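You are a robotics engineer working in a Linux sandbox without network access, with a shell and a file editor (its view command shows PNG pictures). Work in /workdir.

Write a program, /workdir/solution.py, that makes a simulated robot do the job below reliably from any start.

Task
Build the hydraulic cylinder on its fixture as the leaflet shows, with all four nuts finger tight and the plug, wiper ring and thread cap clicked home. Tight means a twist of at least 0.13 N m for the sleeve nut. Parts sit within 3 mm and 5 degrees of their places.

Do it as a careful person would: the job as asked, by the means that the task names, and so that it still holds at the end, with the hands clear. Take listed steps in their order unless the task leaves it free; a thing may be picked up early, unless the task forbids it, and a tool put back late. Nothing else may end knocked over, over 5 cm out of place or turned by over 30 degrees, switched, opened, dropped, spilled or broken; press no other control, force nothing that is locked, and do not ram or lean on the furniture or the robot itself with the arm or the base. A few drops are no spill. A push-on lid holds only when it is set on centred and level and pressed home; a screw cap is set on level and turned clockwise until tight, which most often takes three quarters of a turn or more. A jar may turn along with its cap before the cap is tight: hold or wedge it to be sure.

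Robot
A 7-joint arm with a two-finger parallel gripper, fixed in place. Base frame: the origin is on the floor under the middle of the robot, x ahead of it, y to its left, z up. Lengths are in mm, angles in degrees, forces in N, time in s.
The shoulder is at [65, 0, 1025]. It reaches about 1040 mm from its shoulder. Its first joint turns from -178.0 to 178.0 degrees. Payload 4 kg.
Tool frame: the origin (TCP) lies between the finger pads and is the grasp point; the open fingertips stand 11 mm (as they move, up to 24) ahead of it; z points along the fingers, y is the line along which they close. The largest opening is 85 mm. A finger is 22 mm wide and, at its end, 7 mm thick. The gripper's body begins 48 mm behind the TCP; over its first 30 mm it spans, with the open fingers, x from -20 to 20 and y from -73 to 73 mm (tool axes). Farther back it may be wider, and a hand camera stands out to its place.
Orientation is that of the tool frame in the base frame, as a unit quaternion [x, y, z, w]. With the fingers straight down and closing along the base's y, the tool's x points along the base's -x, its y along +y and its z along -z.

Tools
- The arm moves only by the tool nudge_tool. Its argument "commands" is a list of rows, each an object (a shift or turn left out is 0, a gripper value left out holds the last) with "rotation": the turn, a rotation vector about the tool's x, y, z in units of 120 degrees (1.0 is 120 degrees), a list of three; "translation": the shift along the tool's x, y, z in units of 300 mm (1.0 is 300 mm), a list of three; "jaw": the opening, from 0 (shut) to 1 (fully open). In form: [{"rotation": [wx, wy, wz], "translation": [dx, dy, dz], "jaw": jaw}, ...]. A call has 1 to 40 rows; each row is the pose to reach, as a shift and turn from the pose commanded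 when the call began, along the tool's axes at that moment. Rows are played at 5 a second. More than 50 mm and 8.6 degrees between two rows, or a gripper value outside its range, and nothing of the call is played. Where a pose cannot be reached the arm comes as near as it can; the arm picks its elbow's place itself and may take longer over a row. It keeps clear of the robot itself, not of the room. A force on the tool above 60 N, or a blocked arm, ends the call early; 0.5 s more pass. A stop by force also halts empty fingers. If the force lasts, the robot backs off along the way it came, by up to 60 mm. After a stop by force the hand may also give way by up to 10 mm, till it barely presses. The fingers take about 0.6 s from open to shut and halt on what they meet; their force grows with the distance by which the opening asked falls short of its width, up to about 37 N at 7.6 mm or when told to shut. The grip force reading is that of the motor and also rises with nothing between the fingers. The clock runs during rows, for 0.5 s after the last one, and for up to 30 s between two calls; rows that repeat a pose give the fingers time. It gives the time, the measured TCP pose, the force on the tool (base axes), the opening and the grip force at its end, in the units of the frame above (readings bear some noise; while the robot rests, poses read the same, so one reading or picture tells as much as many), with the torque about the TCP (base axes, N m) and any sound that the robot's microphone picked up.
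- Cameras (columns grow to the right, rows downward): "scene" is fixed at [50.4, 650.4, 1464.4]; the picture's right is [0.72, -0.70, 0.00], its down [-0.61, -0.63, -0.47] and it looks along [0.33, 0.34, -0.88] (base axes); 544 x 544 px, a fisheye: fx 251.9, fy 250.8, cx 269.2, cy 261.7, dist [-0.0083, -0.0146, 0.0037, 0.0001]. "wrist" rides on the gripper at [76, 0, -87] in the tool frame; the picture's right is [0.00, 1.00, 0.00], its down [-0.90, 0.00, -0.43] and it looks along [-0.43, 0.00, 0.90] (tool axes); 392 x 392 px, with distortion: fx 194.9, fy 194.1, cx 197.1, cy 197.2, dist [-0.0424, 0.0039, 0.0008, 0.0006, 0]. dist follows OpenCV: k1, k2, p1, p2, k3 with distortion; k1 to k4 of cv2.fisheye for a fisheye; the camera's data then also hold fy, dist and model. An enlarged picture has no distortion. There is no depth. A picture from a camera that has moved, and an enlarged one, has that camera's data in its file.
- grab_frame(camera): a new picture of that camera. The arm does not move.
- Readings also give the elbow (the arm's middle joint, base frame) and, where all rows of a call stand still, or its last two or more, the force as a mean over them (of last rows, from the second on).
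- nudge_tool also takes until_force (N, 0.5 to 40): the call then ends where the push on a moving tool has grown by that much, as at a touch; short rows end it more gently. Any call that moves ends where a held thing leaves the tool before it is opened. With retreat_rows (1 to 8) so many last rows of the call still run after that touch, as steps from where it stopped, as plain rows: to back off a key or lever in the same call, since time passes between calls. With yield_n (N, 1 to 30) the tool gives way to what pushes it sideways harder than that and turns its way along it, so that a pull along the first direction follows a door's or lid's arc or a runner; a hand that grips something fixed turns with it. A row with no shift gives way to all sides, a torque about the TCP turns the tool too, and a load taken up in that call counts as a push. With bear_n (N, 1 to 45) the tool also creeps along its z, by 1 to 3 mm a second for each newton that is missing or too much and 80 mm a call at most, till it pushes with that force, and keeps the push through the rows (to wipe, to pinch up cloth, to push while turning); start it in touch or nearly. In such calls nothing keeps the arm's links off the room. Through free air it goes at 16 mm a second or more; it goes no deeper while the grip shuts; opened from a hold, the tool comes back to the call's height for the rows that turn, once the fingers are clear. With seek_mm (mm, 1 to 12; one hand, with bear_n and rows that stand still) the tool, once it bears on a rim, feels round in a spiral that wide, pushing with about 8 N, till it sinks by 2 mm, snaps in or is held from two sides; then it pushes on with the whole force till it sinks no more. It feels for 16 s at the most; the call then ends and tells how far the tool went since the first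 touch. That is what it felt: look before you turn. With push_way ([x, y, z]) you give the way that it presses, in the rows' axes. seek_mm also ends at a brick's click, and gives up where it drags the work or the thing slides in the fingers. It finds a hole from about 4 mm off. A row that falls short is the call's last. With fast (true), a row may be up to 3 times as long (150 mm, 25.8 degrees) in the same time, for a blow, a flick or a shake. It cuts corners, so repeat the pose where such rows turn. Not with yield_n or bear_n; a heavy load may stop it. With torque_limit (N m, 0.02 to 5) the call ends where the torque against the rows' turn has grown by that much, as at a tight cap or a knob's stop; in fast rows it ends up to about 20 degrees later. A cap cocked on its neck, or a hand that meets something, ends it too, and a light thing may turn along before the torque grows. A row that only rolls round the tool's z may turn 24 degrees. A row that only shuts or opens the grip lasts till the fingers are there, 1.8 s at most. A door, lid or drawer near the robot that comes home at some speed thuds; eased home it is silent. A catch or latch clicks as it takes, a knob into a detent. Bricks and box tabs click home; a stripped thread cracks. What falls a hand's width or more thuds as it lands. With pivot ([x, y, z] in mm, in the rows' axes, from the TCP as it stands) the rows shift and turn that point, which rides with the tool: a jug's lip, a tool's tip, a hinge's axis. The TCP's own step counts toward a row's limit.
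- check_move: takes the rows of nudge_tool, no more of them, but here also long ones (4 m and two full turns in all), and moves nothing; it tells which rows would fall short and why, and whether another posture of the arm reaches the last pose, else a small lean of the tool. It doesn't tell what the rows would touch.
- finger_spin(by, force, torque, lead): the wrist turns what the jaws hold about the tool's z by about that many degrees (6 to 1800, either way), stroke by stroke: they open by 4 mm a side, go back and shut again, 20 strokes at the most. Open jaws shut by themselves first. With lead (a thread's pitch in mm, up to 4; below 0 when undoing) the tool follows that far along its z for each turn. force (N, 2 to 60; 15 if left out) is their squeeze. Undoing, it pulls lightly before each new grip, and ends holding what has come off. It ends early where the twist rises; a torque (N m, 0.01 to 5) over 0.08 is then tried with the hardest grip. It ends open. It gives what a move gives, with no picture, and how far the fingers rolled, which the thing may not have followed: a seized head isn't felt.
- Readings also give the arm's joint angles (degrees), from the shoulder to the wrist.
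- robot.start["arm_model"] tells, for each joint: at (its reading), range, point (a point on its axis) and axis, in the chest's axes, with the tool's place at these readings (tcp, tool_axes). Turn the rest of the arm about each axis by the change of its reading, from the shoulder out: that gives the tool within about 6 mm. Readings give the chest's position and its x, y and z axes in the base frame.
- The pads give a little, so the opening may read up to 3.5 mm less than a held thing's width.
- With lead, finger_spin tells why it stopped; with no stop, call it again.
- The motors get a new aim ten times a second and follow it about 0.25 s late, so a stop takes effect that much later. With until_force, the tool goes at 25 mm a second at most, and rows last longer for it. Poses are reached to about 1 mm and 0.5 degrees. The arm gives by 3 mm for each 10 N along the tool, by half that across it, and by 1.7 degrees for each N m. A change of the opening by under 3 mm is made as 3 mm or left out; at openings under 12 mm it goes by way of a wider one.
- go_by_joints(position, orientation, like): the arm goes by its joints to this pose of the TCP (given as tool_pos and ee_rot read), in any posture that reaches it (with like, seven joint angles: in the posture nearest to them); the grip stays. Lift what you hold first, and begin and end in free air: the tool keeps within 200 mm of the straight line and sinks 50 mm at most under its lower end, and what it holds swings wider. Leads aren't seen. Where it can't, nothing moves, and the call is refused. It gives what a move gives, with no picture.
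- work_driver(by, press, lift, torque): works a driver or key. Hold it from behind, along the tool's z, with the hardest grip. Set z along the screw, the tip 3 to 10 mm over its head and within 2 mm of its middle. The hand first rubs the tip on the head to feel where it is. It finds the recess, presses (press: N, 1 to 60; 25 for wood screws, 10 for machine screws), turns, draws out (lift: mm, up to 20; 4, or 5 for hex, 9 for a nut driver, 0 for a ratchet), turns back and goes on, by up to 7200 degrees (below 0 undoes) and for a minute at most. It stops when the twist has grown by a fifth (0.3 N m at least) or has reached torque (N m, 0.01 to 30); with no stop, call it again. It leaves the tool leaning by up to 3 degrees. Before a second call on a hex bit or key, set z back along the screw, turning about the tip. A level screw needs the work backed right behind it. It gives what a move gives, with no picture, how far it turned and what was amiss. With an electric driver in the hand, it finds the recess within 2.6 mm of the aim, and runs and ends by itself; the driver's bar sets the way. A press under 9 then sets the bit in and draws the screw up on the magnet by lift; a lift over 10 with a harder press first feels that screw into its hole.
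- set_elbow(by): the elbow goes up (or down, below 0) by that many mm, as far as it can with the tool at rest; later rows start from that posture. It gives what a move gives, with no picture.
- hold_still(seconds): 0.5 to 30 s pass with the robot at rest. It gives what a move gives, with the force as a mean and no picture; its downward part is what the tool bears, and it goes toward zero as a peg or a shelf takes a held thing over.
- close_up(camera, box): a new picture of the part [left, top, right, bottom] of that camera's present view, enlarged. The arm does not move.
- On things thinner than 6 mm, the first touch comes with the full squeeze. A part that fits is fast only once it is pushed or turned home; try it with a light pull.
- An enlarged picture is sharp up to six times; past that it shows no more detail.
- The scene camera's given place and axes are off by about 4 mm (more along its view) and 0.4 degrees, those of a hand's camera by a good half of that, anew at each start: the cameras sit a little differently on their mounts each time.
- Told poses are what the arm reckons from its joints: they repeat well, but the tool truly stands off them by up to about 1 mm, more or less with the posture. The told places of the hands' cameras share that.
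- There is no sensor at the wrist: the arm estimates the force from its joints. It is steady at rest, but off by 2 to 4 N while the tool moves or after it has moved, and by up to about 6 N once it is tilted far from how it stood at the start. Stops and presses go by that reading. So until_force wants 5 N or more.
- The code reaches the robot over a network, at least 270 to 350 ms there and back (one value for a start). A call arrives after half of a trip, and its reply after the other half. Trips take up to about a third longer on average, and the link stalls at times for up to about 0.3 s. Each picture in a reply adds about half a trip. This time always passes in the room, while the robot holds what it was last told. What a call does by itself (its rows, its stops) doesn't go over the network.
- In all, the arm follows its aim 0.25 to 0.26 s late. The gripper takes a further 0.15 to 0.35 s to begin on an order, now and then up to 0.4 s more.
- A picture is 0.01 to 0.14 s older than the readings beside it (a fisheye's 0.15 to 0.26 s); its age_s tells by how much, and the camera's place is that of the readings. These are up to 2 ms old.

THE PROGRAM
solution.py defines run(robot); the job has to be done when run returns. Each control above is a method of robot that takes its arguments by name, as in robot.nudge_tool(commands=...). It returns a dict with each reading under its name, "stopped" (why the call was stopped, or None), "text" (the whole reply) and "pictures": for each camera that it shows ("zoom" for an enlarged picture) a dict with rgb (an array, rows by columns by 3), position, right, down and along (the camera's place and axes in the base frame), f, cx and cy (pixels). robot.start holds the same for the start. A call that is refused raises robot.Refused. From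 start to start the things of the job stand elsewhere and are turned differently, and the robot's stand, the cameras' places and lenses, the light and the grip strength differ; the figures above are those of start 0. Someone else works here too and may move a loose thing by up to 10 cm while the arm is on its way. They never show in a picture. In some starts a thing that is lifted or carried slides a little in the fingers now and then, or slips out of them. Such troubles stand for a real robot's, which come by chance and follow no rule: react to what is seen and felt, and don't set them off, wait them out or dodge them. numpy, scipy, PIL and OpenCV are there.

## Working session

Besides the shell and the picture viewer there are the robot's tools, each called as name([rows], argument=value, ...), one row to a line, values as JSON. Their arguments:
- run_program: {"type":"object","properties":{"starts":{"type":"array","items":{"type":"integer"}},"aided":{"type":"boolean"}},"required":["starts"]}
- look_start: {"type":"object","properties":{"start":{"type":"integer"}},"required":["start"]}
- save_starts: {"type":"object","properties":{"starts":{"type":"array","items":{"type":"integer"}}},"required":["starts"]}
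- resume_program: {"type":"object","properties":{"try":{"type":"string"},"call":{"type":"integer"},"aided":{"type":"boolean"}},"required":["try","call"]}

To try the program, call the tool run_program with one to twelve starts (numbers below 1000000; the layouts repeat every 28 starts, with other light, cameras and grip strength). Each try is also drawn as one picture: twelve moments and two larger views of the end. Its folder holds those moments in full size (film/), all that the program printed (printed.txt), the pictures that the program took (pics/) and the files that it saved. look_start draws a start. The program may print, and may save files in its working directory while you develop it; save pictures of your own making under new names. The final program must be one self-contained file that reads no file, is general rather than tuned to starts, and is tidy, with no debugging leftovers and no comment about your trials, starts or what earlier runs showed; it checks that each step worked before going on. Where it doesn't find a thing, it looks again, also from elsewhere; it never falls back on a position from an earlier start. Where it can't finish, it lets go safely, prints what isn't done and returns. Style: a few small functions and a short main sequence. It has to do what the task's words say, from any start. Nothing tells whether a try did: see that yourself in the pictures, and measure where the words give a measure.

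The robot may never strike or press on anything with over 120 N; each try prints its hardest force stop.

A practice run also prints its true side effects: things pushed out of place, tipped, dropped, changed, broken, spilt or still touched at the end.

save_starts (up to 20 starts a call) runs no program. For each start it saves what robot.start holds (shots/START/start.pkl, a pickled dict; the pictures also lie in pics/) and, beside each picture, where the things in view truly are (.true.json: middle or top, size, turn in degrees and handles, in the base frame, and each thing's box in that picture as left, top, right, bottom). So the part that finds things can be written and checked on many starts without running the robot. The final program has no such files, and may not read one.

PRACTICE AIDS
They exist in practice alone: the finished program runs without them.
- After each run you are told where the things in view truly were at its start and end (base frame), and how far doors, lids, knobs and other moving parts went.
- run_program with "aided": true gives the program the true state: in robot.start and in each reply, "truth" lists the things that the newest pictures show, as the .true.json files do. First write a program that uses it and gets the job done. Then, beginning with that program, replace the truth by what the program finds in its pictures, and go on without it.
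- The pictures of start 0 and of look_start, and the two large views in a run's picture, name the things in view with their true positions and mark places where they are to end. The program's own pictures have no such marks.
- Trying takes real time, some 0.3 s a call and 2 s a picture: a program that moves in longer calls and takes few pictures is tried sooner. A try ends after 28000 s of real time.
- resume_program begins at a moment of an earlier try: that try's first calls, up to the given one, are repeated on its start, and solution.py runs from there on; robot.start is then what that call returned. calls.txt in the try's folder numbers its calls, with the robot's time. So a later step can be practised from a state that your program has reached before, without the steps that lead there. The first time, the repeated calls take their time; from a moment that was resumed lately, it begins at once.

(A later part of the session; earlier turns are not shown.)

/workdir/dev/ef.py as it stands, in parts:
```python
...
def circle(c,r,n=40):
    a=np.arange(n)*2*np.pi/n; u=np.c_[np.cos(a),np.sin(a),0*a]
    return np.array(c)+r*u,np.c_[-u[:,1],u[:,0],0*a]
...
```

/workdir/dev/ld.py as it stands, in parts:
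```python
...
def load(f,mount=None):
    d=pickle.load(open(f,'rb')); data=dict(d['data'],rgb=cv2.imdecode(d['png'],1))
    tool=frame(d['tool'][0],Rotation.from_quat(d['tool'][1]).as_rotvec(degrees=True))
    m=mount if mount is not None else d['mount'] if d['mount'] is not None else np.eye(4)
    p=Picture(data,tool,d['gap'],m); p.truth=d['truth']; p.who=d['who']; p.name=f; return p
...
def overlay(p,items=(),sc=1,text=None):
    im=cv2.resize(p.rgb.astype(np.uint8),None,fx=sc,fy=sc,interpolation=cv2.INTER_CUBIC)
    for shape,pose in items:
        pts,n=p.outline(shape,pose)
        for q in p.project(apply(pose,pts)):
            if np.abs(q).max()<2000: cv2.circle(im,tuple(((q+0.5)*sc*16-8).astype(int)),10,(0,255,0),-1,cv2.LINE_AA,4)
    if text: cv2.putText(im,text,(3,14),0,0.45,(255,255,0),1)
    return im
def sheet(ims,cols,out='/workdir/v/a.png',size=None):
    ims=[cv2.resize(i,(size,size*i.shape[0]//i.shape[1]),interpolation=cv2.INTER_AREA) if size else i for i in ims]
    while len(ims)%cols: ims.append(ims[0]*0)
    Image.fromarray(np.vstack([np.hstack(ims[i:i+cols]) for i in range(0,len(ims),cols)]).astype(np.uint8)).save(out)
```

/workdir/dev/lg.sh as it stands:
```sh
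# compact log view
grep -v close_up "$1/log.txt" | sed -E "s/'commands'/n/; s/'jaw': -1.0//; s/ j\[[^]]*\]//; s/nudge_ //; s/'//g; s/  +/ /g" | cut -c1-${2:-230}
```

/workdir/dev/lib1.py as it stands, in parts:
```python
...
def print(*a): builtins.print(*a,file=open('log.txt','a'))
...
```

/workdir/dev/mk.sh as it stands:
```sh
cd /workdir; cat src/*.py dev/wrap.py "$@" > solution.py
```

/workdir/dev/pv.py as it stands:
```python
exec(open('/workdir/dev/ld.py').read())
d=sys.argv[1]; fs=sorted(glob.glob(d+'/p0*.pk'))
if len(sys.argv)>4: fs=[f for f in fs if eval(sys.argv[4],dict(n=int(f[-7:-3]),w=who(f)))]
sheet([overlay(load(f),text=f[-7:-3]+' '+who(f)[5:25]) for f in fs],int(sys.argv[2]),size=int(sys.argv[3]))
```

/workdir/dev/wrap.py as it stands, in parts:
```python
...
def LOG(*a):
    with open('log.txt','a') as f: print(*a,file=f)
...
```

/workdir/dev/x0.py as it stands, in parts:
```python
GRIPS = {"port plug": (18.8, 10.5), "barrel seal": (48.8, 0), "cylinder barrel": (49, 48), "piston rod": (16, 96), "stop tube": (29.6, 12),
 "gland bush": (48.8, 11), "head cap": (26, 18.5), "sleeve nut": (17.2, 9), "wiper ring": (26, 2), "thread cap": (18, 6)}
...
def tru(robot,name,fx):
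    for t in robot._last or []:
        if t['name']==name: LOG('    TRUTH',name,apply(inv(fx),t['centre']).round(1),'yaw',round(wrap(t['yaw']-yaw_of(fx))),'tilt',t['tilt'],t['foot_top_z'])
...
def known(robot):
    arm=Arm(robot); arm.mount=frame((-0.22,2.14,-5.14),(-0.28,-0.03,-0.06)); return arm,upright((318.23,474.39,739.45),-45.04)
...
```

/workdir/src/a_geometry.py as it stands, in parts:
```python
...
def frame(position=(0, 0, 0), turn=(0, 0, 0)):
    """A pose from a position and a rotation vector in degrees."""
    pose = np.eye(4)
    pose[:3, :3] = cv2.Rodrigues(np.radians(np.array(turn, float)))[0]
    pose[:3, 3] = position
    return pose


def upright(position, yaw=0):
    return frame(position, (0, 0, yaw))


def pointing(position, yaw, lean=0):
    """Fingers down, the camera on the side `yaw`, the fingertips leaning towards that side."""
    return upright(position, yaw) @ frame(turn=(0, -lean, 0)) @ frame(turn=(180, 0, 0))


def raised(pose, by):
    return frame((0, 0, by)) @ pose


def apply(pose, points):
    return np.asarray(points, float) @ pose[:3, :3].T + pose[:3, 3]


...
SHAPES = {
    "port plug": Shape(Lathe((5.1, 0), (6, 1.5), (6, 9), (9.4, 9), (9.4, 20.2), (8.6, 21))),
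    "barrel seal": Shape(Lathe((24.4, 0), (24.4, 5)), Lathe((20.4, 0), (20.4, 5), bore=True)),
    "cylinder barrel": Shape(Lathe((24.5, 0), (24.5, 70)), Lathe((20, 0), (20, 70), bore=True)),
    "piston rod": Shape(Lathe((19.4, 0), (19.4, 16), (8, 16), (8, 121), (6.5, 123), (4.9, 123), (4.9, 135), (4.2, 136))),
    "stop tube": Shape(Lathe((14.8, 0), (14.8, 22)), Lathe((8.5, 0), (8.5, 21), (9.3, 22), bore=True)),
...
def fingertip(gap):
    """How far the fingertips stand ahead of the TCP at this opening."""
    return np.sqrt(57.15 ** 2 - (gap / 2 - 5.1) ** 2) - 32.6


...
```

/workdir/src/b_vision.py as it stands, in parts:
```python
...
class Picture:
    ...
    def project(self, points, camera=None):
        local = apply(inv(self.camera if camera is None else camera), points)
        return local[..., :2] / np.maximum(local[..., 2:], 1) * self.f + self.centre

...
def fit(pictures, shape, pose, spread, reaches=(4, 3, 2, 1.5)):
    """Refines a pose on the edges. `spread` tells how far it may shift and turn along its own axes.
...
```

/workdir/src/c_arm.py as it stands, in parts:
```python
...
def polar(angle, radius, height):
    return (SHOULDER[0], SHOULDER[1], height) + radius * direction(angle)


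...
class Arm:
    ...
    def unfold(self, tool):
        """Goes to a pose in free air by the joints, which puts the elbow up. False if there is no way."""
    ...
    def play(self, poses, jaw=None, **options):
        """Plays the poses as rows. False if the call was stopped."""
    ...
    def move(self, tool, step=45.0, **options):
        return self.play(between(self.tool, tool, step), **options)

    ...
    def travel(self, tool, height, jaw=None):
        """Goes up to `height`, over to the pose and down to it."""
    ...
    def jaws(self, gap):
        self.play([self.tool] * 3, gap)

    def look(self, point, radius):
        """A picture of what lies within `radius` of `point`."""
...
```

```bash
cd /workdir; sh dev/lg.sh runs/012_start2; python3 dev/pv.py runs/012_start2 6 240
```

```text
1 6.7 go_by_ unfold {} p[300.0, 416.0, 1049.6] yaw60.0 z[ 0.1 -0.2] F[-0.5, -1.2, -1.0] T[0.09, -0.17, 0.13] g85.1/0.1 
2 9.1 travel<pick {n: 7, d: [138.8, 173.7, 95.5], jaw: 32.8} p[520.0, 448.9, 954.4] yaw45.0 z[-0.2 0.2] F[-0.1, -1.4, 0.1] T[0.07, -0.14, -0.05] g32.8/0.0 
3 10.5 move<travel<pick {n: 3, d: [0.1, 0.5, 120.1], } p[520.0, 449.7, 835.0] yaw45.0 z[-0.2 0.2] F[-0.2, -0.9, -0.2] T[0.11, -0.07, -0.06] g32.8/0.0 
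 found 0.79 [ 0.36 0.47 -0.52] [ 0. -0. -0.]
5 12.5 move<pick {n: 3, d: [0.1, 0.7, 53.2], } p[521.2, 449.0, 782.0] yaw45.1 z[ 0.4 -0.1] F[0.2, 0.7, -0.7] T[-0.15, -0.05, -0.13] g32.8/0.1 
6 13.5 settle<pick {n: 1, d: [-0.3, -0.9, 0.2], } p[520.5, 449.0, 781.3] yaw44.7 z[-0. 0.1] F[1.2, 0.2, -2.0] T[-0.01, 0.0, 0.1] g32.8/0.0 
7 14.6 settle<pick {n: 1, d: [0.2, -0.4, -0.5], } p[520.2, 449.0, 781.1] yaw45.3 z[0. 0.] F[0.8, 0.2, -0.2] T[-0.03, 0.05, 0.05] g32.8/0.1 
8 15.6 settle<pick {n: 1, d: [0.4, -0.2, -0.7], } p[519.0, 450.4, 782.2] yaw45.3 z[0. 0.] F[0.8, 0.6, -0.8] T[-0.09, 0.02, -0.04] g32.8/0.1 
9 16.6 settle<pick {n: 1, d: [0.3, 1.6, 0.4], } p[521.5, 448.4, 782.0] yaw45.3 z[0. 0.] F[-0.3, 0.3, -1.7] T[-0.15, -0.12, -0.03] g32.8/0.0 
10 17.7 settle<pick {n: 1, d: [-0.0, -1.6, 0.2], } p[519.5, 450.5, 780.9] yaw45.3 z[-0.1 -0. ] F[0.3, -1.1, -2.7] T[0.13, -0.04, 0.02] g32.8/0.1 
11 19.1 move<pick {n: 3, d: [-0.1, 1.3, 7.1], } p[520.7, 449.1, 774.2] yaw44.8 z[-0.1 -0. ] F[-1.0, -1.5, -2.2] T[0.21, -0.2, 0.2] g32.8/0.3 
12 20.2 settle<pick {n: 1, d: [0.0, -0.5, 0.4], } p[520.9, 449.3, 774.1] yaw44.8 z[0. 0.] F[-0.9, -1.4, -2.2] T[0.2, -0.19, 0.16] g32.8/0.1 
13 21.3 settle<pick {n: 1, d: [-0.3, -0.5, 0.3], } p[519.5, 449.8, 773.6] yaw44.8 z[0. 0.] F[-1.1, -0.9, -2.5] T[0.17, -0.27, 0.1] g32.8/0.1 
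14 22.3 settle<pick {n: 1, d: [0.4, 0.8, -0.2], } p[520.8, 449.2, 773.9] yaw44.8 z[0. 0.] F[-0.9, -2.0, -2.8] T[0.28, -0.23, 0.06] g32.8/0.0 
15 23.4 settle<pick {n: 1, d: [-0.1, -0.5, 0.1], } p[520.7, 449.3, 773.8] yaw44.8 z[0. 0.] F[-0.9, -2.2, -2.7] T[0.29, -0.22, 0.05] g32.8/0.1 
16 25.2 jaws<pick {n: 3, d: [0.0, -0.0, 0.0], jaw: 0.0} p[520.7, 449.4, 773.9] yaw44.8 z[0. 0.] F[-0.9, -2.1, -2.7] T[0.28, -0.23, 0.05] g18.7/36.6 [mean force: [-0.9, -2.08, -2.7]]
17 26.6 move<pick {n: 3, d: [0.0, -0.0, -8.0], } p[520.6, 449.3, 781.9] yaw44.8 z[0. 0.] F[-0.9, -0.7, -3.0] T[0.17, -0.23, -0.25] g18.7/37.0 
18 28.3 move<pick {n: 4, d: [0.0, -0.0, -30.0], } p[520.5, 450.3, 812.4] yaw44.8 z[0. 0.] F[0.2, -1.4, -1.4] T[0.15, 0.0, -0.11] g18.7/36.7 
 inhand 0.62 [-0.94 0.04 -1.31] [ 0.12 -0.85 0.01]
20 31.6 travel<over {n: 10, d: [-124.7, -77.3, -142.1], } p[377.1, 416.5, 954.1] yaw44.8 z[-0.3 -0.7] F[-1.5, 0.0, -1.9] T[0.02, -0.33, -0.01] g18.7/36.3 
21 33.1 move<travel<over {n: 3, d: [2.6, -1.0, 127.4], } p[377.9, 417.5, 826.2] yaw44.8 z[-0.9 -0.8] F[-0.7, -0.3, -1.0] T[-0.08, -0.19, -0.12] g18.7/36.6 
 inhand 0.64 [-0.16 0.24 0.71] [ 0.01 -0.07 0. ]
23 35.1 move<over {n: 3, d: [0.1, 0.1, 10.2], } p[377.0, 417.3, 815.8] yaw44.9 z[-0.5 -0.9] F[2.2, 0.2, -1.0] T[0.02, 0.34, 0.02] g18.7/36.5 
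24 36.1 settle<over {n: 1, d: [0.7, 0.4, -0.2], } p[378.6, 418.2, 816.3] yaw44.8 z[-0.4 -0.8] F[0.8, -0.1, -1.4] T[0.0, 0.12, -0.02] g18.7/36.4 
25 37.2 settle<over {n: 1, d: [-1.2, -0.0, 0.3], } p[376.8, 416.6, 815.8] yaw44.9 z[-0.4 -0.8] F[-0.7, -0.7, -1.7] T[0.19, -0.04, -0.02] g18.7/36.9 
26 38.2 settle<over {n: 1, d: [1.2, 0.1, -0.2], } p[378.3, 417.6, 816.2] yaw44.8 z[-0.4 -0.8] F[-1.3, -0.7, -1.4] T[0.06, -0.18, -0.01] g18.7/36.3 
27 39.2 settle<over {n: 1, d: [-0.5, -0.2, 0.2], } p[378.2, 417.6, 816.2] yaw44.9 z[-0.4 -0.8] F[-1.3, -0.8, -1.5] T[0.07, -0.18, -0.01] g18.7/36.9 
28 40.3 settle<over {n: 1, d: [-0.5, -0.2, 0.2], } p[376.7, 416.9, 815.9] yaw44.9 z[-0.4 -0.8] F[-1.7, -2.1, -1.4] T[0.26, -0.23, 0.0] g18.7/36.8 
 TRUTH port plug [82.8 0.3 53.5] yaw 28 tilt 1 [782.0, 803.0]
30 45.2 move<down {n: 16, until_force: 8, d: [0.2, -0.1, 15.9], } p[376.4, 416.9, 803.2] yaw44.9 z[-0.4 -0.8] F[-0.5, 0.3, 0.5] T[-0.16, 0.01, 0.09] g18.7/36.7 stopped in row 16: the force on the tool changed by as much as was ask
 foot [81.39 -1.3 28.2 ] [-6.00e-02 -1.60e-01 9.02e+01]
 TRUTH port plug [82.1 -0.4 40.5] yaw 28 tilt 1 [769.0, 791.0]
32 48.1 bear {n: 8, bear_n: 15, d: [0.0, 0.0, 0.0], } p[376.4, 416.9, 802.9] yaw44.8 z[-0.4 -0.9] F[-3.7, -4.7, 15.0] T[-0.29, 0.07, 0.08] g18.7/36.6 [mean force: [-3.73, -4.4, 14.19]]
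 foot [81.45 -1.33 27.9 ] [-0.18 -0.21 90.05]
 TRUTH port plug [82.1 -0.4 40.5] yaw 28 tilt 1 [769.0, 790.0]
34 51.0 bear {n: 8, bear_n: 30, d: [0.0, -0.0, -0.0], } p[376.8, 416.8, 801.2] yaw44.7 z[-0.1 -0.6] F[-5.5, -8.0, 29.2] T[-0.32, 0.22, 0.01] g18.7/36.8 [mean force: [-5.89, -8.15, 27.85], heard: snap]
 foot [81.75 -0.86 26.19] [ 0.2 -0.47 89.95]
 TRUTH port plug [82.1 -0.4 39.5] yaw 29 tilt 1 [768.0, 789.0]
36 54.0 bear {n: 8, bear_n: 45, d: [-0.0, -0.0, 0.0], } p[376.9, 416.7, 801.0] yaw44.7 z[-0.3 -0.5] F[-8.6, -12.3, 44.9] T[-0.37, 0.41, 0.05] g18.7/37.0 [mean force: [-8.35, -11.99, 43.51]]
 foot [81.8 -0.9 25.99] [ 0.27 -0.3 89.94]
 TRUTH port plug [82.1 -0.4 39.5] yaw 29 tilt 1 [768.0, 789.0]
38 57.0 bear {n: 8, bear_n: 3, d: [0.0, -0.0, 0.0], } p[377.0, 417.1, 801.1] yaw44.8 z[-0.3 -0.7] F[0.1, -0.2, 2.6] T[-0.2, 0.1, 0.03] g18.7/36.4 [mean force: [-1.51, -2.7, 8.96], heard: pop]
 foot [81.69 -0.67 26.1 ] [-1.000e-02 -2.800e-01 9.005e+01]
39 58.8 jaws<release {n: 3, d: [0.0, -0.0, 0.0], jaw: 26.8} p[377.2, 417.2, 799.7] yaw44.8 z[-0.3 -0.7] F[0.2, 0.0, -0.7] T[-0.13, 0.01, -0.05] g27.5/0.1 [mean force: [0.18, -0.12, 0.64], heard: snap]
40 60.3 move<release {n: 3, d: [-0.1, 0.0, -8.0], } p[377.2, 417.1, 807.5] yaw44.8 z[-0.3 -0.7] F[-0.1, 0.3, -2.2] T[-0.05, 0.0, -0.16] g27.5/0.1 
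41 61.9 move<release {n: 4, d: [-0.8, 0.3, -60.0], } p[377.3, 416.9, 868.1] yaw44.8 z[-0.2 -0.6] F[-0.8, -0.6, -2.3] T[0.02, -0.17, -0.15] g27.5/0.1 
 TRUTH port plug [82.1 -0.4 39.5] yaw 29 tilt 0 [768.0, 789.0]
43 66.1 travel<pick {n: 10, d: [15.7, -234.0, -87.5], jaw: 62.8} p[225.1, 595.4, 953.5] yaw49.0 z[-0.2 -0.2] F[-1.0, -0.7, -3.1] T[-0.01, -0.23, -0.06] g63.5/0.0 
44 67.7 move<travel<pick {n: 3, d: [-0.5, -0.6, 120.9], } p[223.8, 595.3, 832.6] yaw49.0 z[-0.1 -0. ] F[0.3, -1.1, -0.1] T[0.1, -0.08, -0.02] g63.5/0.0 
 found 0.73 [-1. 0.01 -0.39] [0. 0. 0.]
46 70.5 move<pick {n: 3, d: [0.0, -0.6, 52.3], } p[223.0, 596.3, 780.7] yaw49.0 z[-0.1 -0. ] F[0.0, -0.7, -2.3] T[0.24, -0.09, -0.01] g63.5/0.0 
47 71.5 settle<pick {n: 1, d: [-0.3, 0.6, 0.4], } p[223.0, 596.3, 781.1] yaw49.0 z[0. 0.] F[0.0, -0.5, -2.3] T[0.24, -0.1, 0.0] g63.5/0.0 
48 72.5 settle<pick {n: 1, d: [-0.3, 0.6, 0.8], } p[223.7, 594.9, 779.7] yaw49.0 z[0. 0.] F[-0.5, -1.3, -0.9] T[0.28, -0.07, -0.02] g63.5/0.1 
49 73.6 settle<pick {n: 1, d: [0.3, -0.8, -0.6], } p[222.7, 595.3, 780.2] yaw49.0 z[0. 0.] F[-0.4, -2.0, -0.9] T[0.44, -0.08, -0.02] g63.5/0.1 
50 74.7 settle<pick {n: 1, d: [0.6, 0.2, -0.1], } p[223.9, 595.9, 779.9] yaw49.0 z[0. 0.] F[-0.8, -1.3, -1.1] T[0.22, -0.21, -0.05] g63.5/0.0 
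51 75.7 settle<pick {n: 1, d: [-0.6, -0.3, -0.4], } p[223.0, 596.6, 781.0] yaw49.0 z[0. 0.] F[-1.1, 0.1, -1.4] T[0.05, -0.26, -0.09] g63.5/0.0 
52 77.3 move<pick {n: 3, d: [-0.5, 0.8, 8.7], } p[223.7, 595.2, 771.5] yaw49.0 z[-0.1 -0. ] F[-1.7, -1.1, -0.7] T[0.11, -0.34, 0.1] g63.5/0.0 
53 78.3 settle<pick {n: 1, d: [0.1, -0.6, -0.8], } p[222.9, 595.7, 773.3] yaw49.0 z[0. 0.] F[-1.7, 0.1, -1.2] T[-0.08, -0.33, -0.01] g63.5/0.1 
54 79.4 settle<pick {n: 1, d: [0.2, 0.3, 1.0], } p[223.9, 595.5, 771.8] yaw49.0 z[0. 0.] F[-2.0, -0.6, 0.6] T[-0.05, -0.42, 0.05] g63.5/0.1 
55 80.5 settle<pick {n: 1, d: [-0.3, -0.6, -0.5], } p[222.8, 595.8, 771.8] yaw49.0 z[0. 0.] F[-1.2, -1.0, 0.9] T[0.1, -0.32, 0.02] g63.5/0.0 
56 81.5 settle<pick {n: 1, d: [0.2, 0.4, -0.5], } p[222.8, 595.7, 773.0] yaw49.0 z[0. 0.] F[-1.7, -1.7, 0.9] T[0.17, -0.38, -0.04] g63.5/0.0 
57 82.5 settle<pick {n: 1, d: [0.3, 0.4, 0.7], } p[223.9, 595.3, 771.6] yaw49.0 z[-0.1 -0. ] F[-1.5, -1.0, 1.8] T[0.06, -0.35, 0.01] g63.5/0.0 
58 84.4 jaws<pick {n: 3, d: [0.0, 0.0, 0.0], jaw: 47.0} p[223.9, 595.3, 772.5] yaw49.0 z[0. 0.] F[-1.7, -0.2, 1.3] T[-0.05, -0.36, -0.05] g48.1/0.5 [mean force: [-1.65, -0.34, 1.46]]
59 86.0 move<pick {n: 3, d: [0.0, -0.0, -8.0], } p[224.0, 595.3, 780.1] yaw49.0 z[0. 0.] F[0.6, 1.6, 0.7] T[-0.3, -0.04, -0.17] g47.5/0.2 
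60 87.6 move<pick {n: 4, d: [0.0, 0.0, -30.0], } p[223.9, 595.1, 810.3] yaw49.0 z[-0.1 -0. ] F[0.5, -1.4, -3.7] T[0.2, 0.0, -0.15] g47.5/0.1 
 inhand 0.13 [ 0.1 -0.39 0.08] [ 0.03 -0.35 0. ]
62 91.2 travel<over {n: 10, d: [-29.4, 150.6, -144.2], } p[316.8, 473.2, 954.7] yaw44.7 z[0.1 0. ] F[-1.2, 0.9, -1.6] T[-0.13, -0.15, -0.06] g47.5/0.1 
63 92.2 move<travel<over {n: 1, d: [2.0, 0.5, 37.9], } p[318.7, 474.7, 916.8] yaw45.2 z[-0. -0.5] F[0.6, 1.9, -1.3] T[-0.44, 0.11, -0.01] g47.5/0.2 
 inhand 0.18 [-0.32 0.14 -0.34] [ 0.14 0.89 -0.02]
65 94.0 move<over {n: 2, d: [-0.3, 0.2, 9.6], } p[318.8, 474.0, 907.4] yaw44.7 z[0.2 0.3] F[0.3, 0.0, -0.5] T[-0.07, 0.08, 0.06] g47.5/0.0 
66 95.1 settle<over {n: 1, d: [0.0, -0.3, 0.2], } p[318.4, 474.1, 907.0] yaw45.2 z[0.6 0.3] F[0.3, 0.3, -0.5] T[-0.08, -0.04, 0.04] g47.5/0.0 
67 96.2 settle<over {n: 1, d: [0.2, 0.1, -0.2], } p[318.2, 474.4, 906.8] yaw45.2 z[0.6 0.3] F[0.2, 0.2, -0.5] T[-0.06, -0.04, 0.05] g47.5/0.1 
68 97.2 settle<over {n: 1, d: [0.1, 0.4, -0.4], } p[319.2, 473.9, 906.8] yaw45.2 z[0.6 0.3] F[0.0, 0.4, 0.0] T[-0.11, -0.04, 0.02] g47.5/0.0 
69 98.3 settle<over {n: 1, d: [-0.2, -0.7, -0.4], } p[318.0, 474.4, 908.0] yaw45.2 z[0.6 0.3] F[-0.3, -0.1, 0.1] T[-0.05, -0.1, -0.03] g47.5/0.1 
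70 99.4 settle<over {n: 1, d: [0.3, 0.5, 0.8], } p[319.5, 475.0, 906.4] yaw45.2 z[0.6 0.3] F[0.4, -0.3, -0.7] T[-0.09, -0.06, 0.05] g47.5/0.0 
71 103.0 move<down {n: 14, until_force: 8, d: [-0.7, -0.3, 65.2], } p[318.5, 474.8, 841.5] yaw45.2 z[0.6 0.3] F[-0.2, -2.3, -0.6] T[0.33, -0.05, 0.12] g47.5/0.0 
 foot [-0.47 0.35 80.34] [-0. -0.15 90.17]
 TRUTH barrel seal [-151.9 18.5 14.5] yaw 4 tilt 0 [752.0, 757.0]
73 107.6 move<down {n: 16, until_force: 8, d: [-0.3, -0.1, 30.3], } p[319.1, 474.4, 810.6] yaw45.2 z[0.6 0.1] F[0.9, -0.3, -1.5] T[0.02, 0.08, 0.19] g47.5/0.0 
 foot [ 0.26 0.44 49.44] [-1.700e-01 -8.000e-02 9.017e+01]
 TRUTH barrel seal [-151.9 18.5 14.5] yaw 4 tilt 0 [752.0, 757.0]
75 112.5 move<down {n: 18, until_force: 8, d: [-0.1, -0.1, 17.4], } p[318.8, 474.2, 794.1] yaw45.2 z[0.6 0.3] F[-1.4, 0.8, -1.1] T[-0.15, -0.25, 0.1] g47.5/0.1 
 foot [ 0.16 0.14 32.94] [-0. -0.15 90.17]
 TRUTH barrel seal [-151.9 18.5 14.5] yaw 4 tilt 0 [752.0, 757.0]
77 114.9 jaws<release {n: 3, d: [-0.0, -0.0, 0.0], jaw: 56.8} p[318.9, 474.4, 794.4] yaw45.2 z[0.6 0.3] F[-1.4, 0.6, -1.0] T[-0.14, -0.25, 0.11] g56.3/0.1 [mean force: [-1.29, 0.75, -1.0]]
78 117.2 move<release {n: 3, d: [0.1, 0.0, -8.0], } p[318.9, 473.7, 801.3] yaw45.2 z[0.6 0.1] F[0.3, -0.1, -0.1] T[0.04, -0.01, -0.1] g56.3/0.1 
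79 119.4 move<release {n: 7, d: [1.0, 0.7, -120.0], } p[318.6, 474.1, 921.8] yaw45.2 z[0.7 0.2] F[1.1, -1.7, -2.1] T[0.2, 0.16, -0.17] g56.3/0.1 
 TRUTH barrel seal [-151.9 18.5 14.5] yaw 4 tilt 0 [752.0, 757.0]
```

View /workdir/v/a.png

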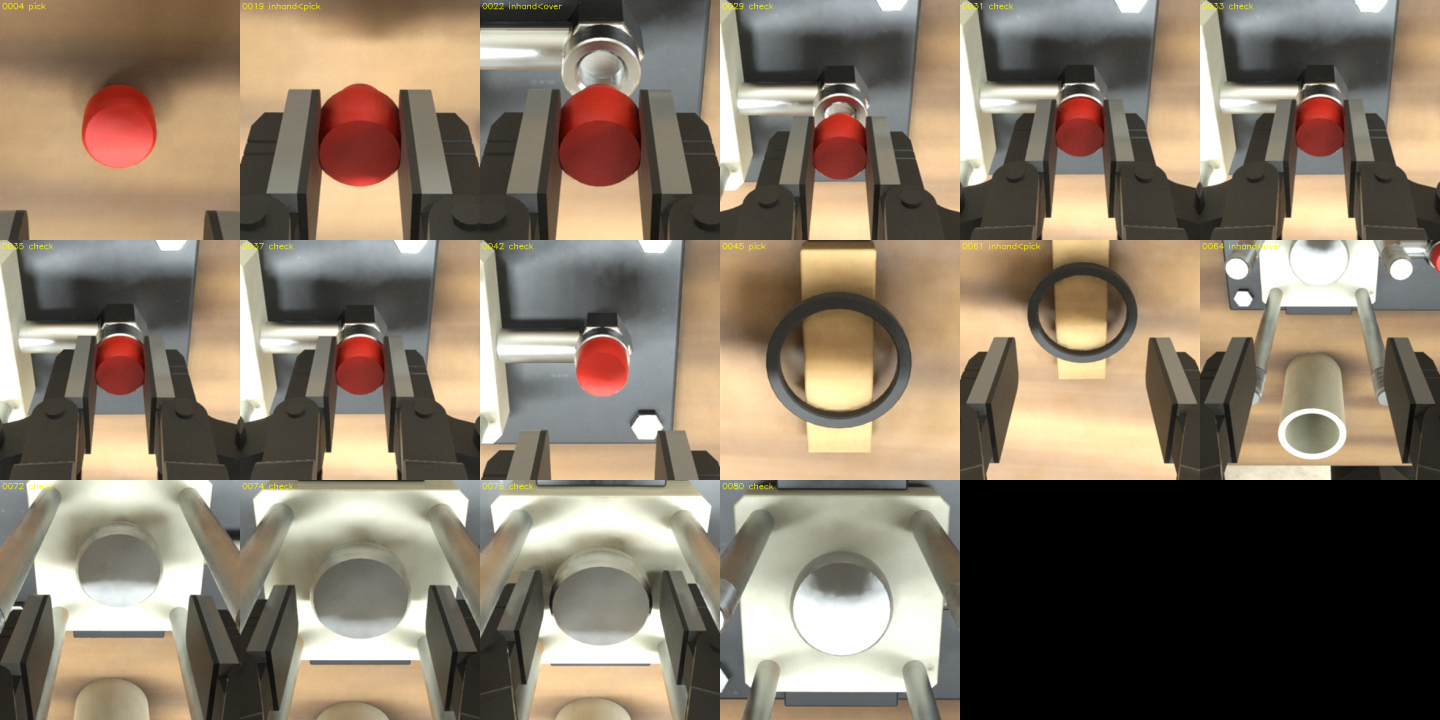

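```bash
cd /workdir; cat > dev/e10.py <<'E'
def _run(robot):
    arm,fx=known(robot)
    arm.unfold(pointing(polar(60,540,950),60))
    t0=arm.tool.copy()
    for ax in (1,0,2):
        c=np.zeros(3); out=[]; t0=arm.tool.copy()
        for d in [5,.3,.3,.3,.3,.3,-.3,-.3,-.3,-.3,-.3,-.3,1,1,-1,-1,1,-1,3,-3,3,-3,.1,.1,-.1,-.1]:
            v=np.zeros(3); v[ax]=d; c+=v
            arm.play([arm.tool@frame(v)]*(1 if ax!=0 else 3))
            out.append((d,((inv(t0)@arm.tool)[:3,3]-c).round(1).tolist()))
        LOG('AX',ax,out)
    n='barrel seal'; w,tip=GRIPS[n]
    p=upright((223.2,595.6,751.2)); g=pointing(apply(p,(0,0,tip+fingertip(w))),49)
    arm.travel(raised(g,10),950,60); arm.move(g,3)
    for gap in (47,44,41,38):
        arm.jaws(gap); arm.look(p[:3,3],40); tru(robot,n,fx)
    arm.move(raised(arm.tool,30),5); arm.look(p[:3,3]+(0,0,30),40); tru(robot,n,fx)
    for gap in (41,44):
        arm.jaws(gap); arm.look(p[:3,3]+(0,0,30),40); tru(robot,n,fx)
E
sh dev/mk.sh dev/x0.py dev/e10.py
```

```text
(no output)
```

run_program(starts=[2], aided=true)

```text
start 2: the program ran to its end; ended at 122 s after 96 calls; force stops 0; side effects: none; picture: runs/013_start2/film.png
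truly, at the start (base frame, mm): barrel seal middle [224.0, 595.0, 754.0], turned -41.0 degrees; cylinder barrel middle [227.0, 389.0, 775.0], turned -119.0 degrees; piston rod middle [46.0, 696.0, 808.0], turned -25.0 degrees; stop tube middle [378.0, 582.0, 751.0], turned 92.0 degrees; gland bush middle [297.0, 646.0, 749.0], turned -123.0 degrees; head cap middle [448.0, 312.0, 754.0], turned -104.0 degrees; sleeve nut middle [442.0, 574.0, 750.0], turned 48.0 degrees; sleeve nut middle [455.0, 185.0, 750.0], turned 172.0 degrees; sleeve nut middle [287.0, 324.0, 750.0], turned 94.0 degrees; sleeve nut middle [467.0, 483.0, 750.0], turned -29.0 degrees; wiper ring middle [518.0, 193.0, 745.0], turned 52.0 degrees; port plug middle [520.0, 449.0, 750.0], turned -17.0 degrees; thread cap middle [529.0, 390.0, 749.0], turned -17.0 degrees; seal rest middle [224.0, 595.0, 746.0], turned -41.0 degrees
truly, at the end (base frame, mm): barrel seal middle [223.0, 595.0, 754.0], turned -41.0 degrees; cylinder barrel middle [227.0, 389.0, 775.0], turned -119.0 degrees; piston rod middle [46.0, 696.0, 808.0], turned -25.0 degrees; stop tube middle [378.0, 582.0, 751.0], turned 92.0 degrees; gland bush middle [297.0, 646.0, 749.0], turned -123.0 degrees; head cap middle [448.0, 312.0, 754.0], turned -104.0 degrees; sleeve nut middle [287.0, 324.0, 750.0], turned 94.0 degrees; seal rest middle [224.0, 595.0, 746.0], turned -41.0 degrees; cylinder leaflet middle [513.0, 688.0, 873.0], turned -43.0 degrees
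```

```bash
cd /workdir; grep AX runs/013_start2/log.txt | tr -d ' '; sh dev/lg.sh runs/013_start2 | tail -18; python3 dev/pv.py runs/013_start2 4 300
```

```text
AX1[(5,[-0.0,0.3,0.5]),(0.3,[-0.1,-0.2,0.3]),(0.3,[-0.1,-0.5,0.3]),(0.3,[0.2,0.2,-0.1]),(0.3,[0.1,-0.2,0.1]),(0.3,[0.1,-0.5,-0.0]),(-0.3,[0.1,-0.2,-0.0]),(-0.3,[0.1,0.1,-0.0]),(-0.3,[0.1,0.4,-0.0]),(-0.3,[-0.0,-0.5,0.2]),(-0.3,[0.0,-0.2,-0.0]),(-0.3,[-0.1,0.2,0.1]),(1,[0.4,0.3,0.1]),(1,[0.3,0.3,0.2]),(-1,[0.2,-0.0,0.5]),(-1,[0.1,0.0,0.3]),(1,[0.3,0.4,-0.1]),(-1,[0.0,0.1,0.4]),(3,[-0.4,-0.1,-0.0]),(-3,[0.2,-0.4,0.4]),(3,[0.7,-0.0,0.4]),(-3,[0.1,-0.4,0.4]),(0.1,[0.1,-0.2,0.4]),(0.1,[0.1,-0.3,0.4]),(-0.1,[0.1,-0.2,0.4]),(-0.1,[0.1,-0.1,0.4])]
AX0[(5,[0.1,0.2,0.2]),(0.3,[-0.3,0.2,0.1]),(0.3,[-0.6,0.2,0.1]),(0.3,[-0.1,-0.1,0.1]),(0.3,[-0.4,-0.1,-0.0]),(0.3,[-0.7,-0.1,-0.0]),(-0.3,[-0.4,-0.1,-0.0]),(-0.3,[-0.1,-0.1,-0.0]),(-0.3,[0.2,-0.1,-0.0]),(-0.3,[-0.3,0.0,-0.1]),(-0.3,[-0.0,0.0,-0.0]),(-0.3,[0.3,0.0,-0.0]),(1,[-0.2,-0.1,-0.2]),(1,[0.0,-0.2,-0.1]),(-1,[-0.3,0.1,-0.1]),(-1,[-0.2,0.2,-0.3]),(1,[-0.2,-0.1,-0.2]),(-1,[-0.2,0.2,-0.3]),(3,[-0.7,-0.2,-0.4]),(-3,[-0.2,0.2,-0.1]),(3,[0.2,0.1,-0.0]),(-3,[0.2,-0.2,-0.0]),(0.1,[0.1,-0.2,0.1]),(0.1,[-0.0,-0.2,0.1]),(-0.1,[0.1,-0.2,0.1]),(-0.1,[0.2,-0.2,0.1])]
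AX2[(5,[0.2,0.1,-0.8]),(0.3,[-0.6,0.2,-1.0]),(0.3,[-0.2,0.2,-0.3]),(0.3,[-0.2,0.1,-0.7]),(0.3,[-0.2,0.1,-1.0]),(0.3,[-0.5,0.2,-0.2]),(-0.3,[-0.4,0.1,0.1]),(-0.3,[-0.4,0.3,-0.7]),(-0.3,[-0.4,0.3,-0.4]),(-0.3,[-0.4,0.3,-0.1]),(-0.3,[-0.4,0.1,-0.5]),(-0.3,[-0.4,0.1,-0.3]),(1,[-0.3,0.2,-0.4]),(1,[-0.5,0.2,-0.5]),(-1,[-0.3,0.3,-0.2]),(-1,[-0.4,0.1,-0.5]),(1,[-0.2,0.3,-0.7]),(-1,[-0.3,-0.1,-0.5]),(3,[-0.5,0.2,-0.3]),(-3,[-0.2,0.0,-0.9]),(3,[-0.6,0.2,-0.6]),(-3,[-0.5,0.2,-0.8]),(0.1,[-0.5,0.2,-0.6]),(0.1,[-0.5,0.2,-0.8]),(-0.1,[-0.5,0.2,-0.7]),(-0.1,[-0.5,0.2,-0.6])]
AX 2 [(5, [0.2, 0.1, -0.8]), (0.3, [-0.6, 0.2, -1.0]), (0.3, [-0.2, 0.2, -0.3]), (0.3, [-0.2, 0.1, -0.7]), (0.3, [-0.2, 0.1, -1.0]), (0.3, [-0.5, 0.2, -0.2]), (-0.3, [-0.4, 0.1, 0.1]), (-0.3, [-0.4, 0.3, -0.7]), (-0.3, [-0.4, 0.3,
80 101.7 travel {n: 7, d: [53.0, -161.1, -4.0], jaw: 60.0} p[224.0, 595.2, 949.4] yaw48.8 z[0.4 0. ] F[-1.2, -0.6, -0.1] T[0.02, -0.22, 0.08] g60.5/0.1 
81 103.6 move<travel {n: 4, d: [-1.0, -1.6, 167.0], } p[222.9, 596.6, 782.4] yaw49.3 z[-0.2 0.1] F[-0.6, -0.6, -2.2] T[0.05, -0.26, -0.06] g59.9/0.1 
82 105.9 move {n: 4, d: [-0.6, 0.9, 10.0], } p[223.0, 595.2, 772.0] yaw48.9 z[ 0. -0.1] F[-0.9, -0.6, -1.1] T[0.0, -0.2, 0.05] g60.5/0.1 
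83 107.8 jaws {n: 3, d: [0.0, 0.0, -0.0], jaw: 47.0} p[222.2, 595.6, 772.4] yaw48.9 z[ 0. -0.1] F[-0.8, 0.0, -0.4] T[-0.06, -0.17, 0.04] g47.5/0.9 [mean force: [-0.74, -0.05, -0.71]]
 TRUTH barrel seal [-153.3 18.5 15.5] yaw 4 tilt 0 [752.0, 757.0]
85 110.1 jaws {n: 3, d: [0.0, -0.0, 0.0], jaw: 44.0} p[222.3, 595.5, 772.3] yaw48.9 z[ 0. -0.1] F[-0.6, 0.1, -0.7] T[-0.09, -0.16, 0.04] g44.8/1.1 [mean force: [-0.68, 0.06, -0.7]]
 TRUTH barrel seal [-153.3 18.5 15.5] yaw 4 tilt 0 [752.0, 757.0]
87 112.0 jaws {n: 3, d: [0.0, 0.0, 0.0], jaw: 41.0} p[222.3, 595.6, 772.5] yaw48.9 z[ 0. -0.1] F[-0.7, 0.5, -0.4] T[-0.17, -0.17, 0.03] g41.2/1.4 [mean force: [-0.75, 0.32, -0.61]]
 TRUTH barrel seal [-153.3 18.5 15.5] yaw 4 tilt 0 [752.0, 757.0]
89 114.4 jaws {n: 3, d: [-0.0, 0.0, 0.0], jaw: 38.0} p[222.3, 595.4, 772.3] yaw48.9 z[ 0. -0.1] F[0.0, 0.7, -0.3] T[-0.21, -0.09, 0.02] g38.0/0.6 [mean force: [-0.33, 0.65, -0.48]]
 TRUTH barrel seal [-153.3 18.5 14.5] yaw 4 tilt 0 [752.0, 757.0]
91 117.1 move {n: 7, d: [-0.0, 0.1, -30.0], } p[222.2, 595.1, 802.9] yaw48.9 z[0.1 0. ] F[-0.3, -1.1, -0.8] T[0.21, -0.12, -0.19] g38.0/0.1 
 TRUTH barrel seal [-152.6 17.8 14.5] yaw 4 tilt 0 [752.0, 757.0]
93 119.0 jaws {n: 3, d: [0.0, -0.0, 0.0], jaw: 41.0} p[222.3, 594.8, 802.2] yaw48.9 z[ 0. -0.1] F[-0.2, -1.1, -0.9] T[0.22, -0.1, -0.19] g40.9/0.0 [mean force: [-0.24, -1.14, -0.89]]
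 TRUTH barrel seal [-152.6 17.8 14.5] yaw 4 tilt 0 [752.0, 757.0]
95 121.0 jaws {n: 3, d: [0.0, 0.0, 0.0], jaw: 44.0} p[222.3, 594.8, 802.2] yaw48.9 z[ 0. -0.1] F[-0.3, -1.1, -1.0] T[0.21, -0.13, -0.19] g43.9/0.1 [mean force: [-0.23, -1.12, -0.88]]
 TRUTH barrel seal [-152.6 17.8 14.5] yaw 4 tilt 0 [752.0, 757.0]
```

View /workdir/v/a.png

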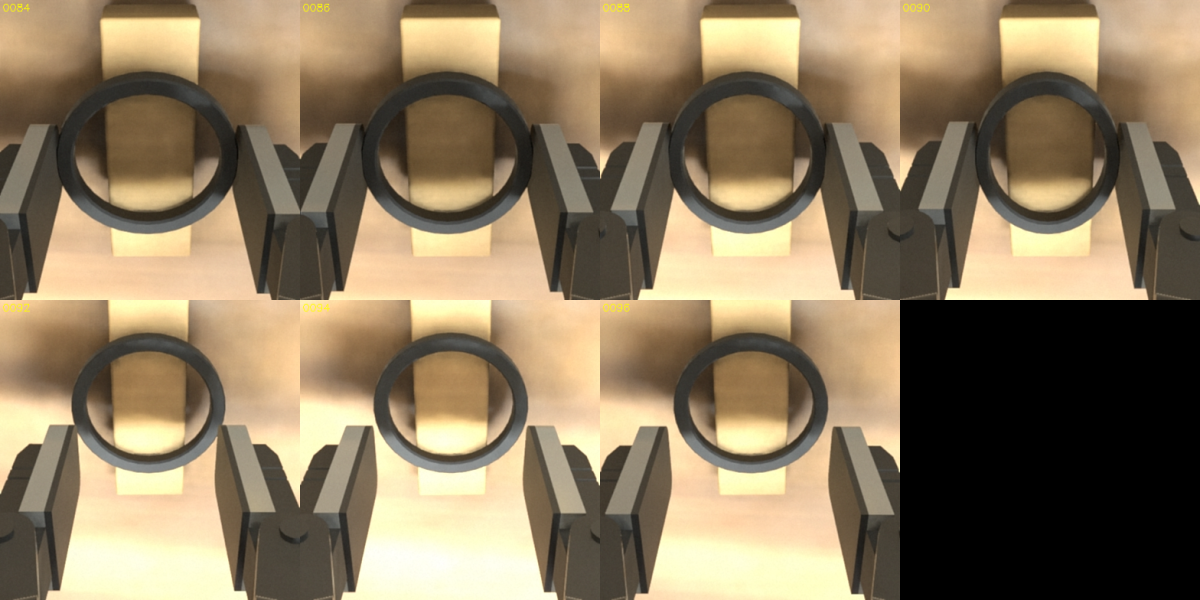

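```bash
cd /workdir; python3 - <<'E'
exec(open('dev/ld.py').read())
ims=[]
for f in ('runs/013_start2/p0084.pk','runs/012_start2/p0019.pk'):
    p=load(f); S=SHAPES['barrel seal']
    items=[]
    if '84' in f:
        pose,sh=fit([p],S,upright((223.2,595.6,751.5)),(2,2,2,.1,.1,.1)); print(pose[:3,3],sh); items=[(S,pose)]
    im=overlay(p,items,2)
    for s in (-1,1):
        for x in (-11,0,11):
          for dz in (0,-5,-10):
            for dy in (0,7):
                q=p.project(apply(p.tool,(x,s*(p.gap/2+dy),fingertip(p.gap)+dz)))
                cv2.circle(im,tuple((q*2+0.5).astype(int)),2,(255,0,0) if dy==0 else (0,100,255),-1)
    ims.append(im); print(p.gap,apply(p.tool,(0,0,fingertip(p.gap))))
sheet(ims,2)
E
```

```text
[222.20599774 595.17614369 750.21457945] 0.5699481865284974
47.5 [222.21774576 595.56099363 750.97875077]
18.7 [520.5        450.3        788.00824621]
```

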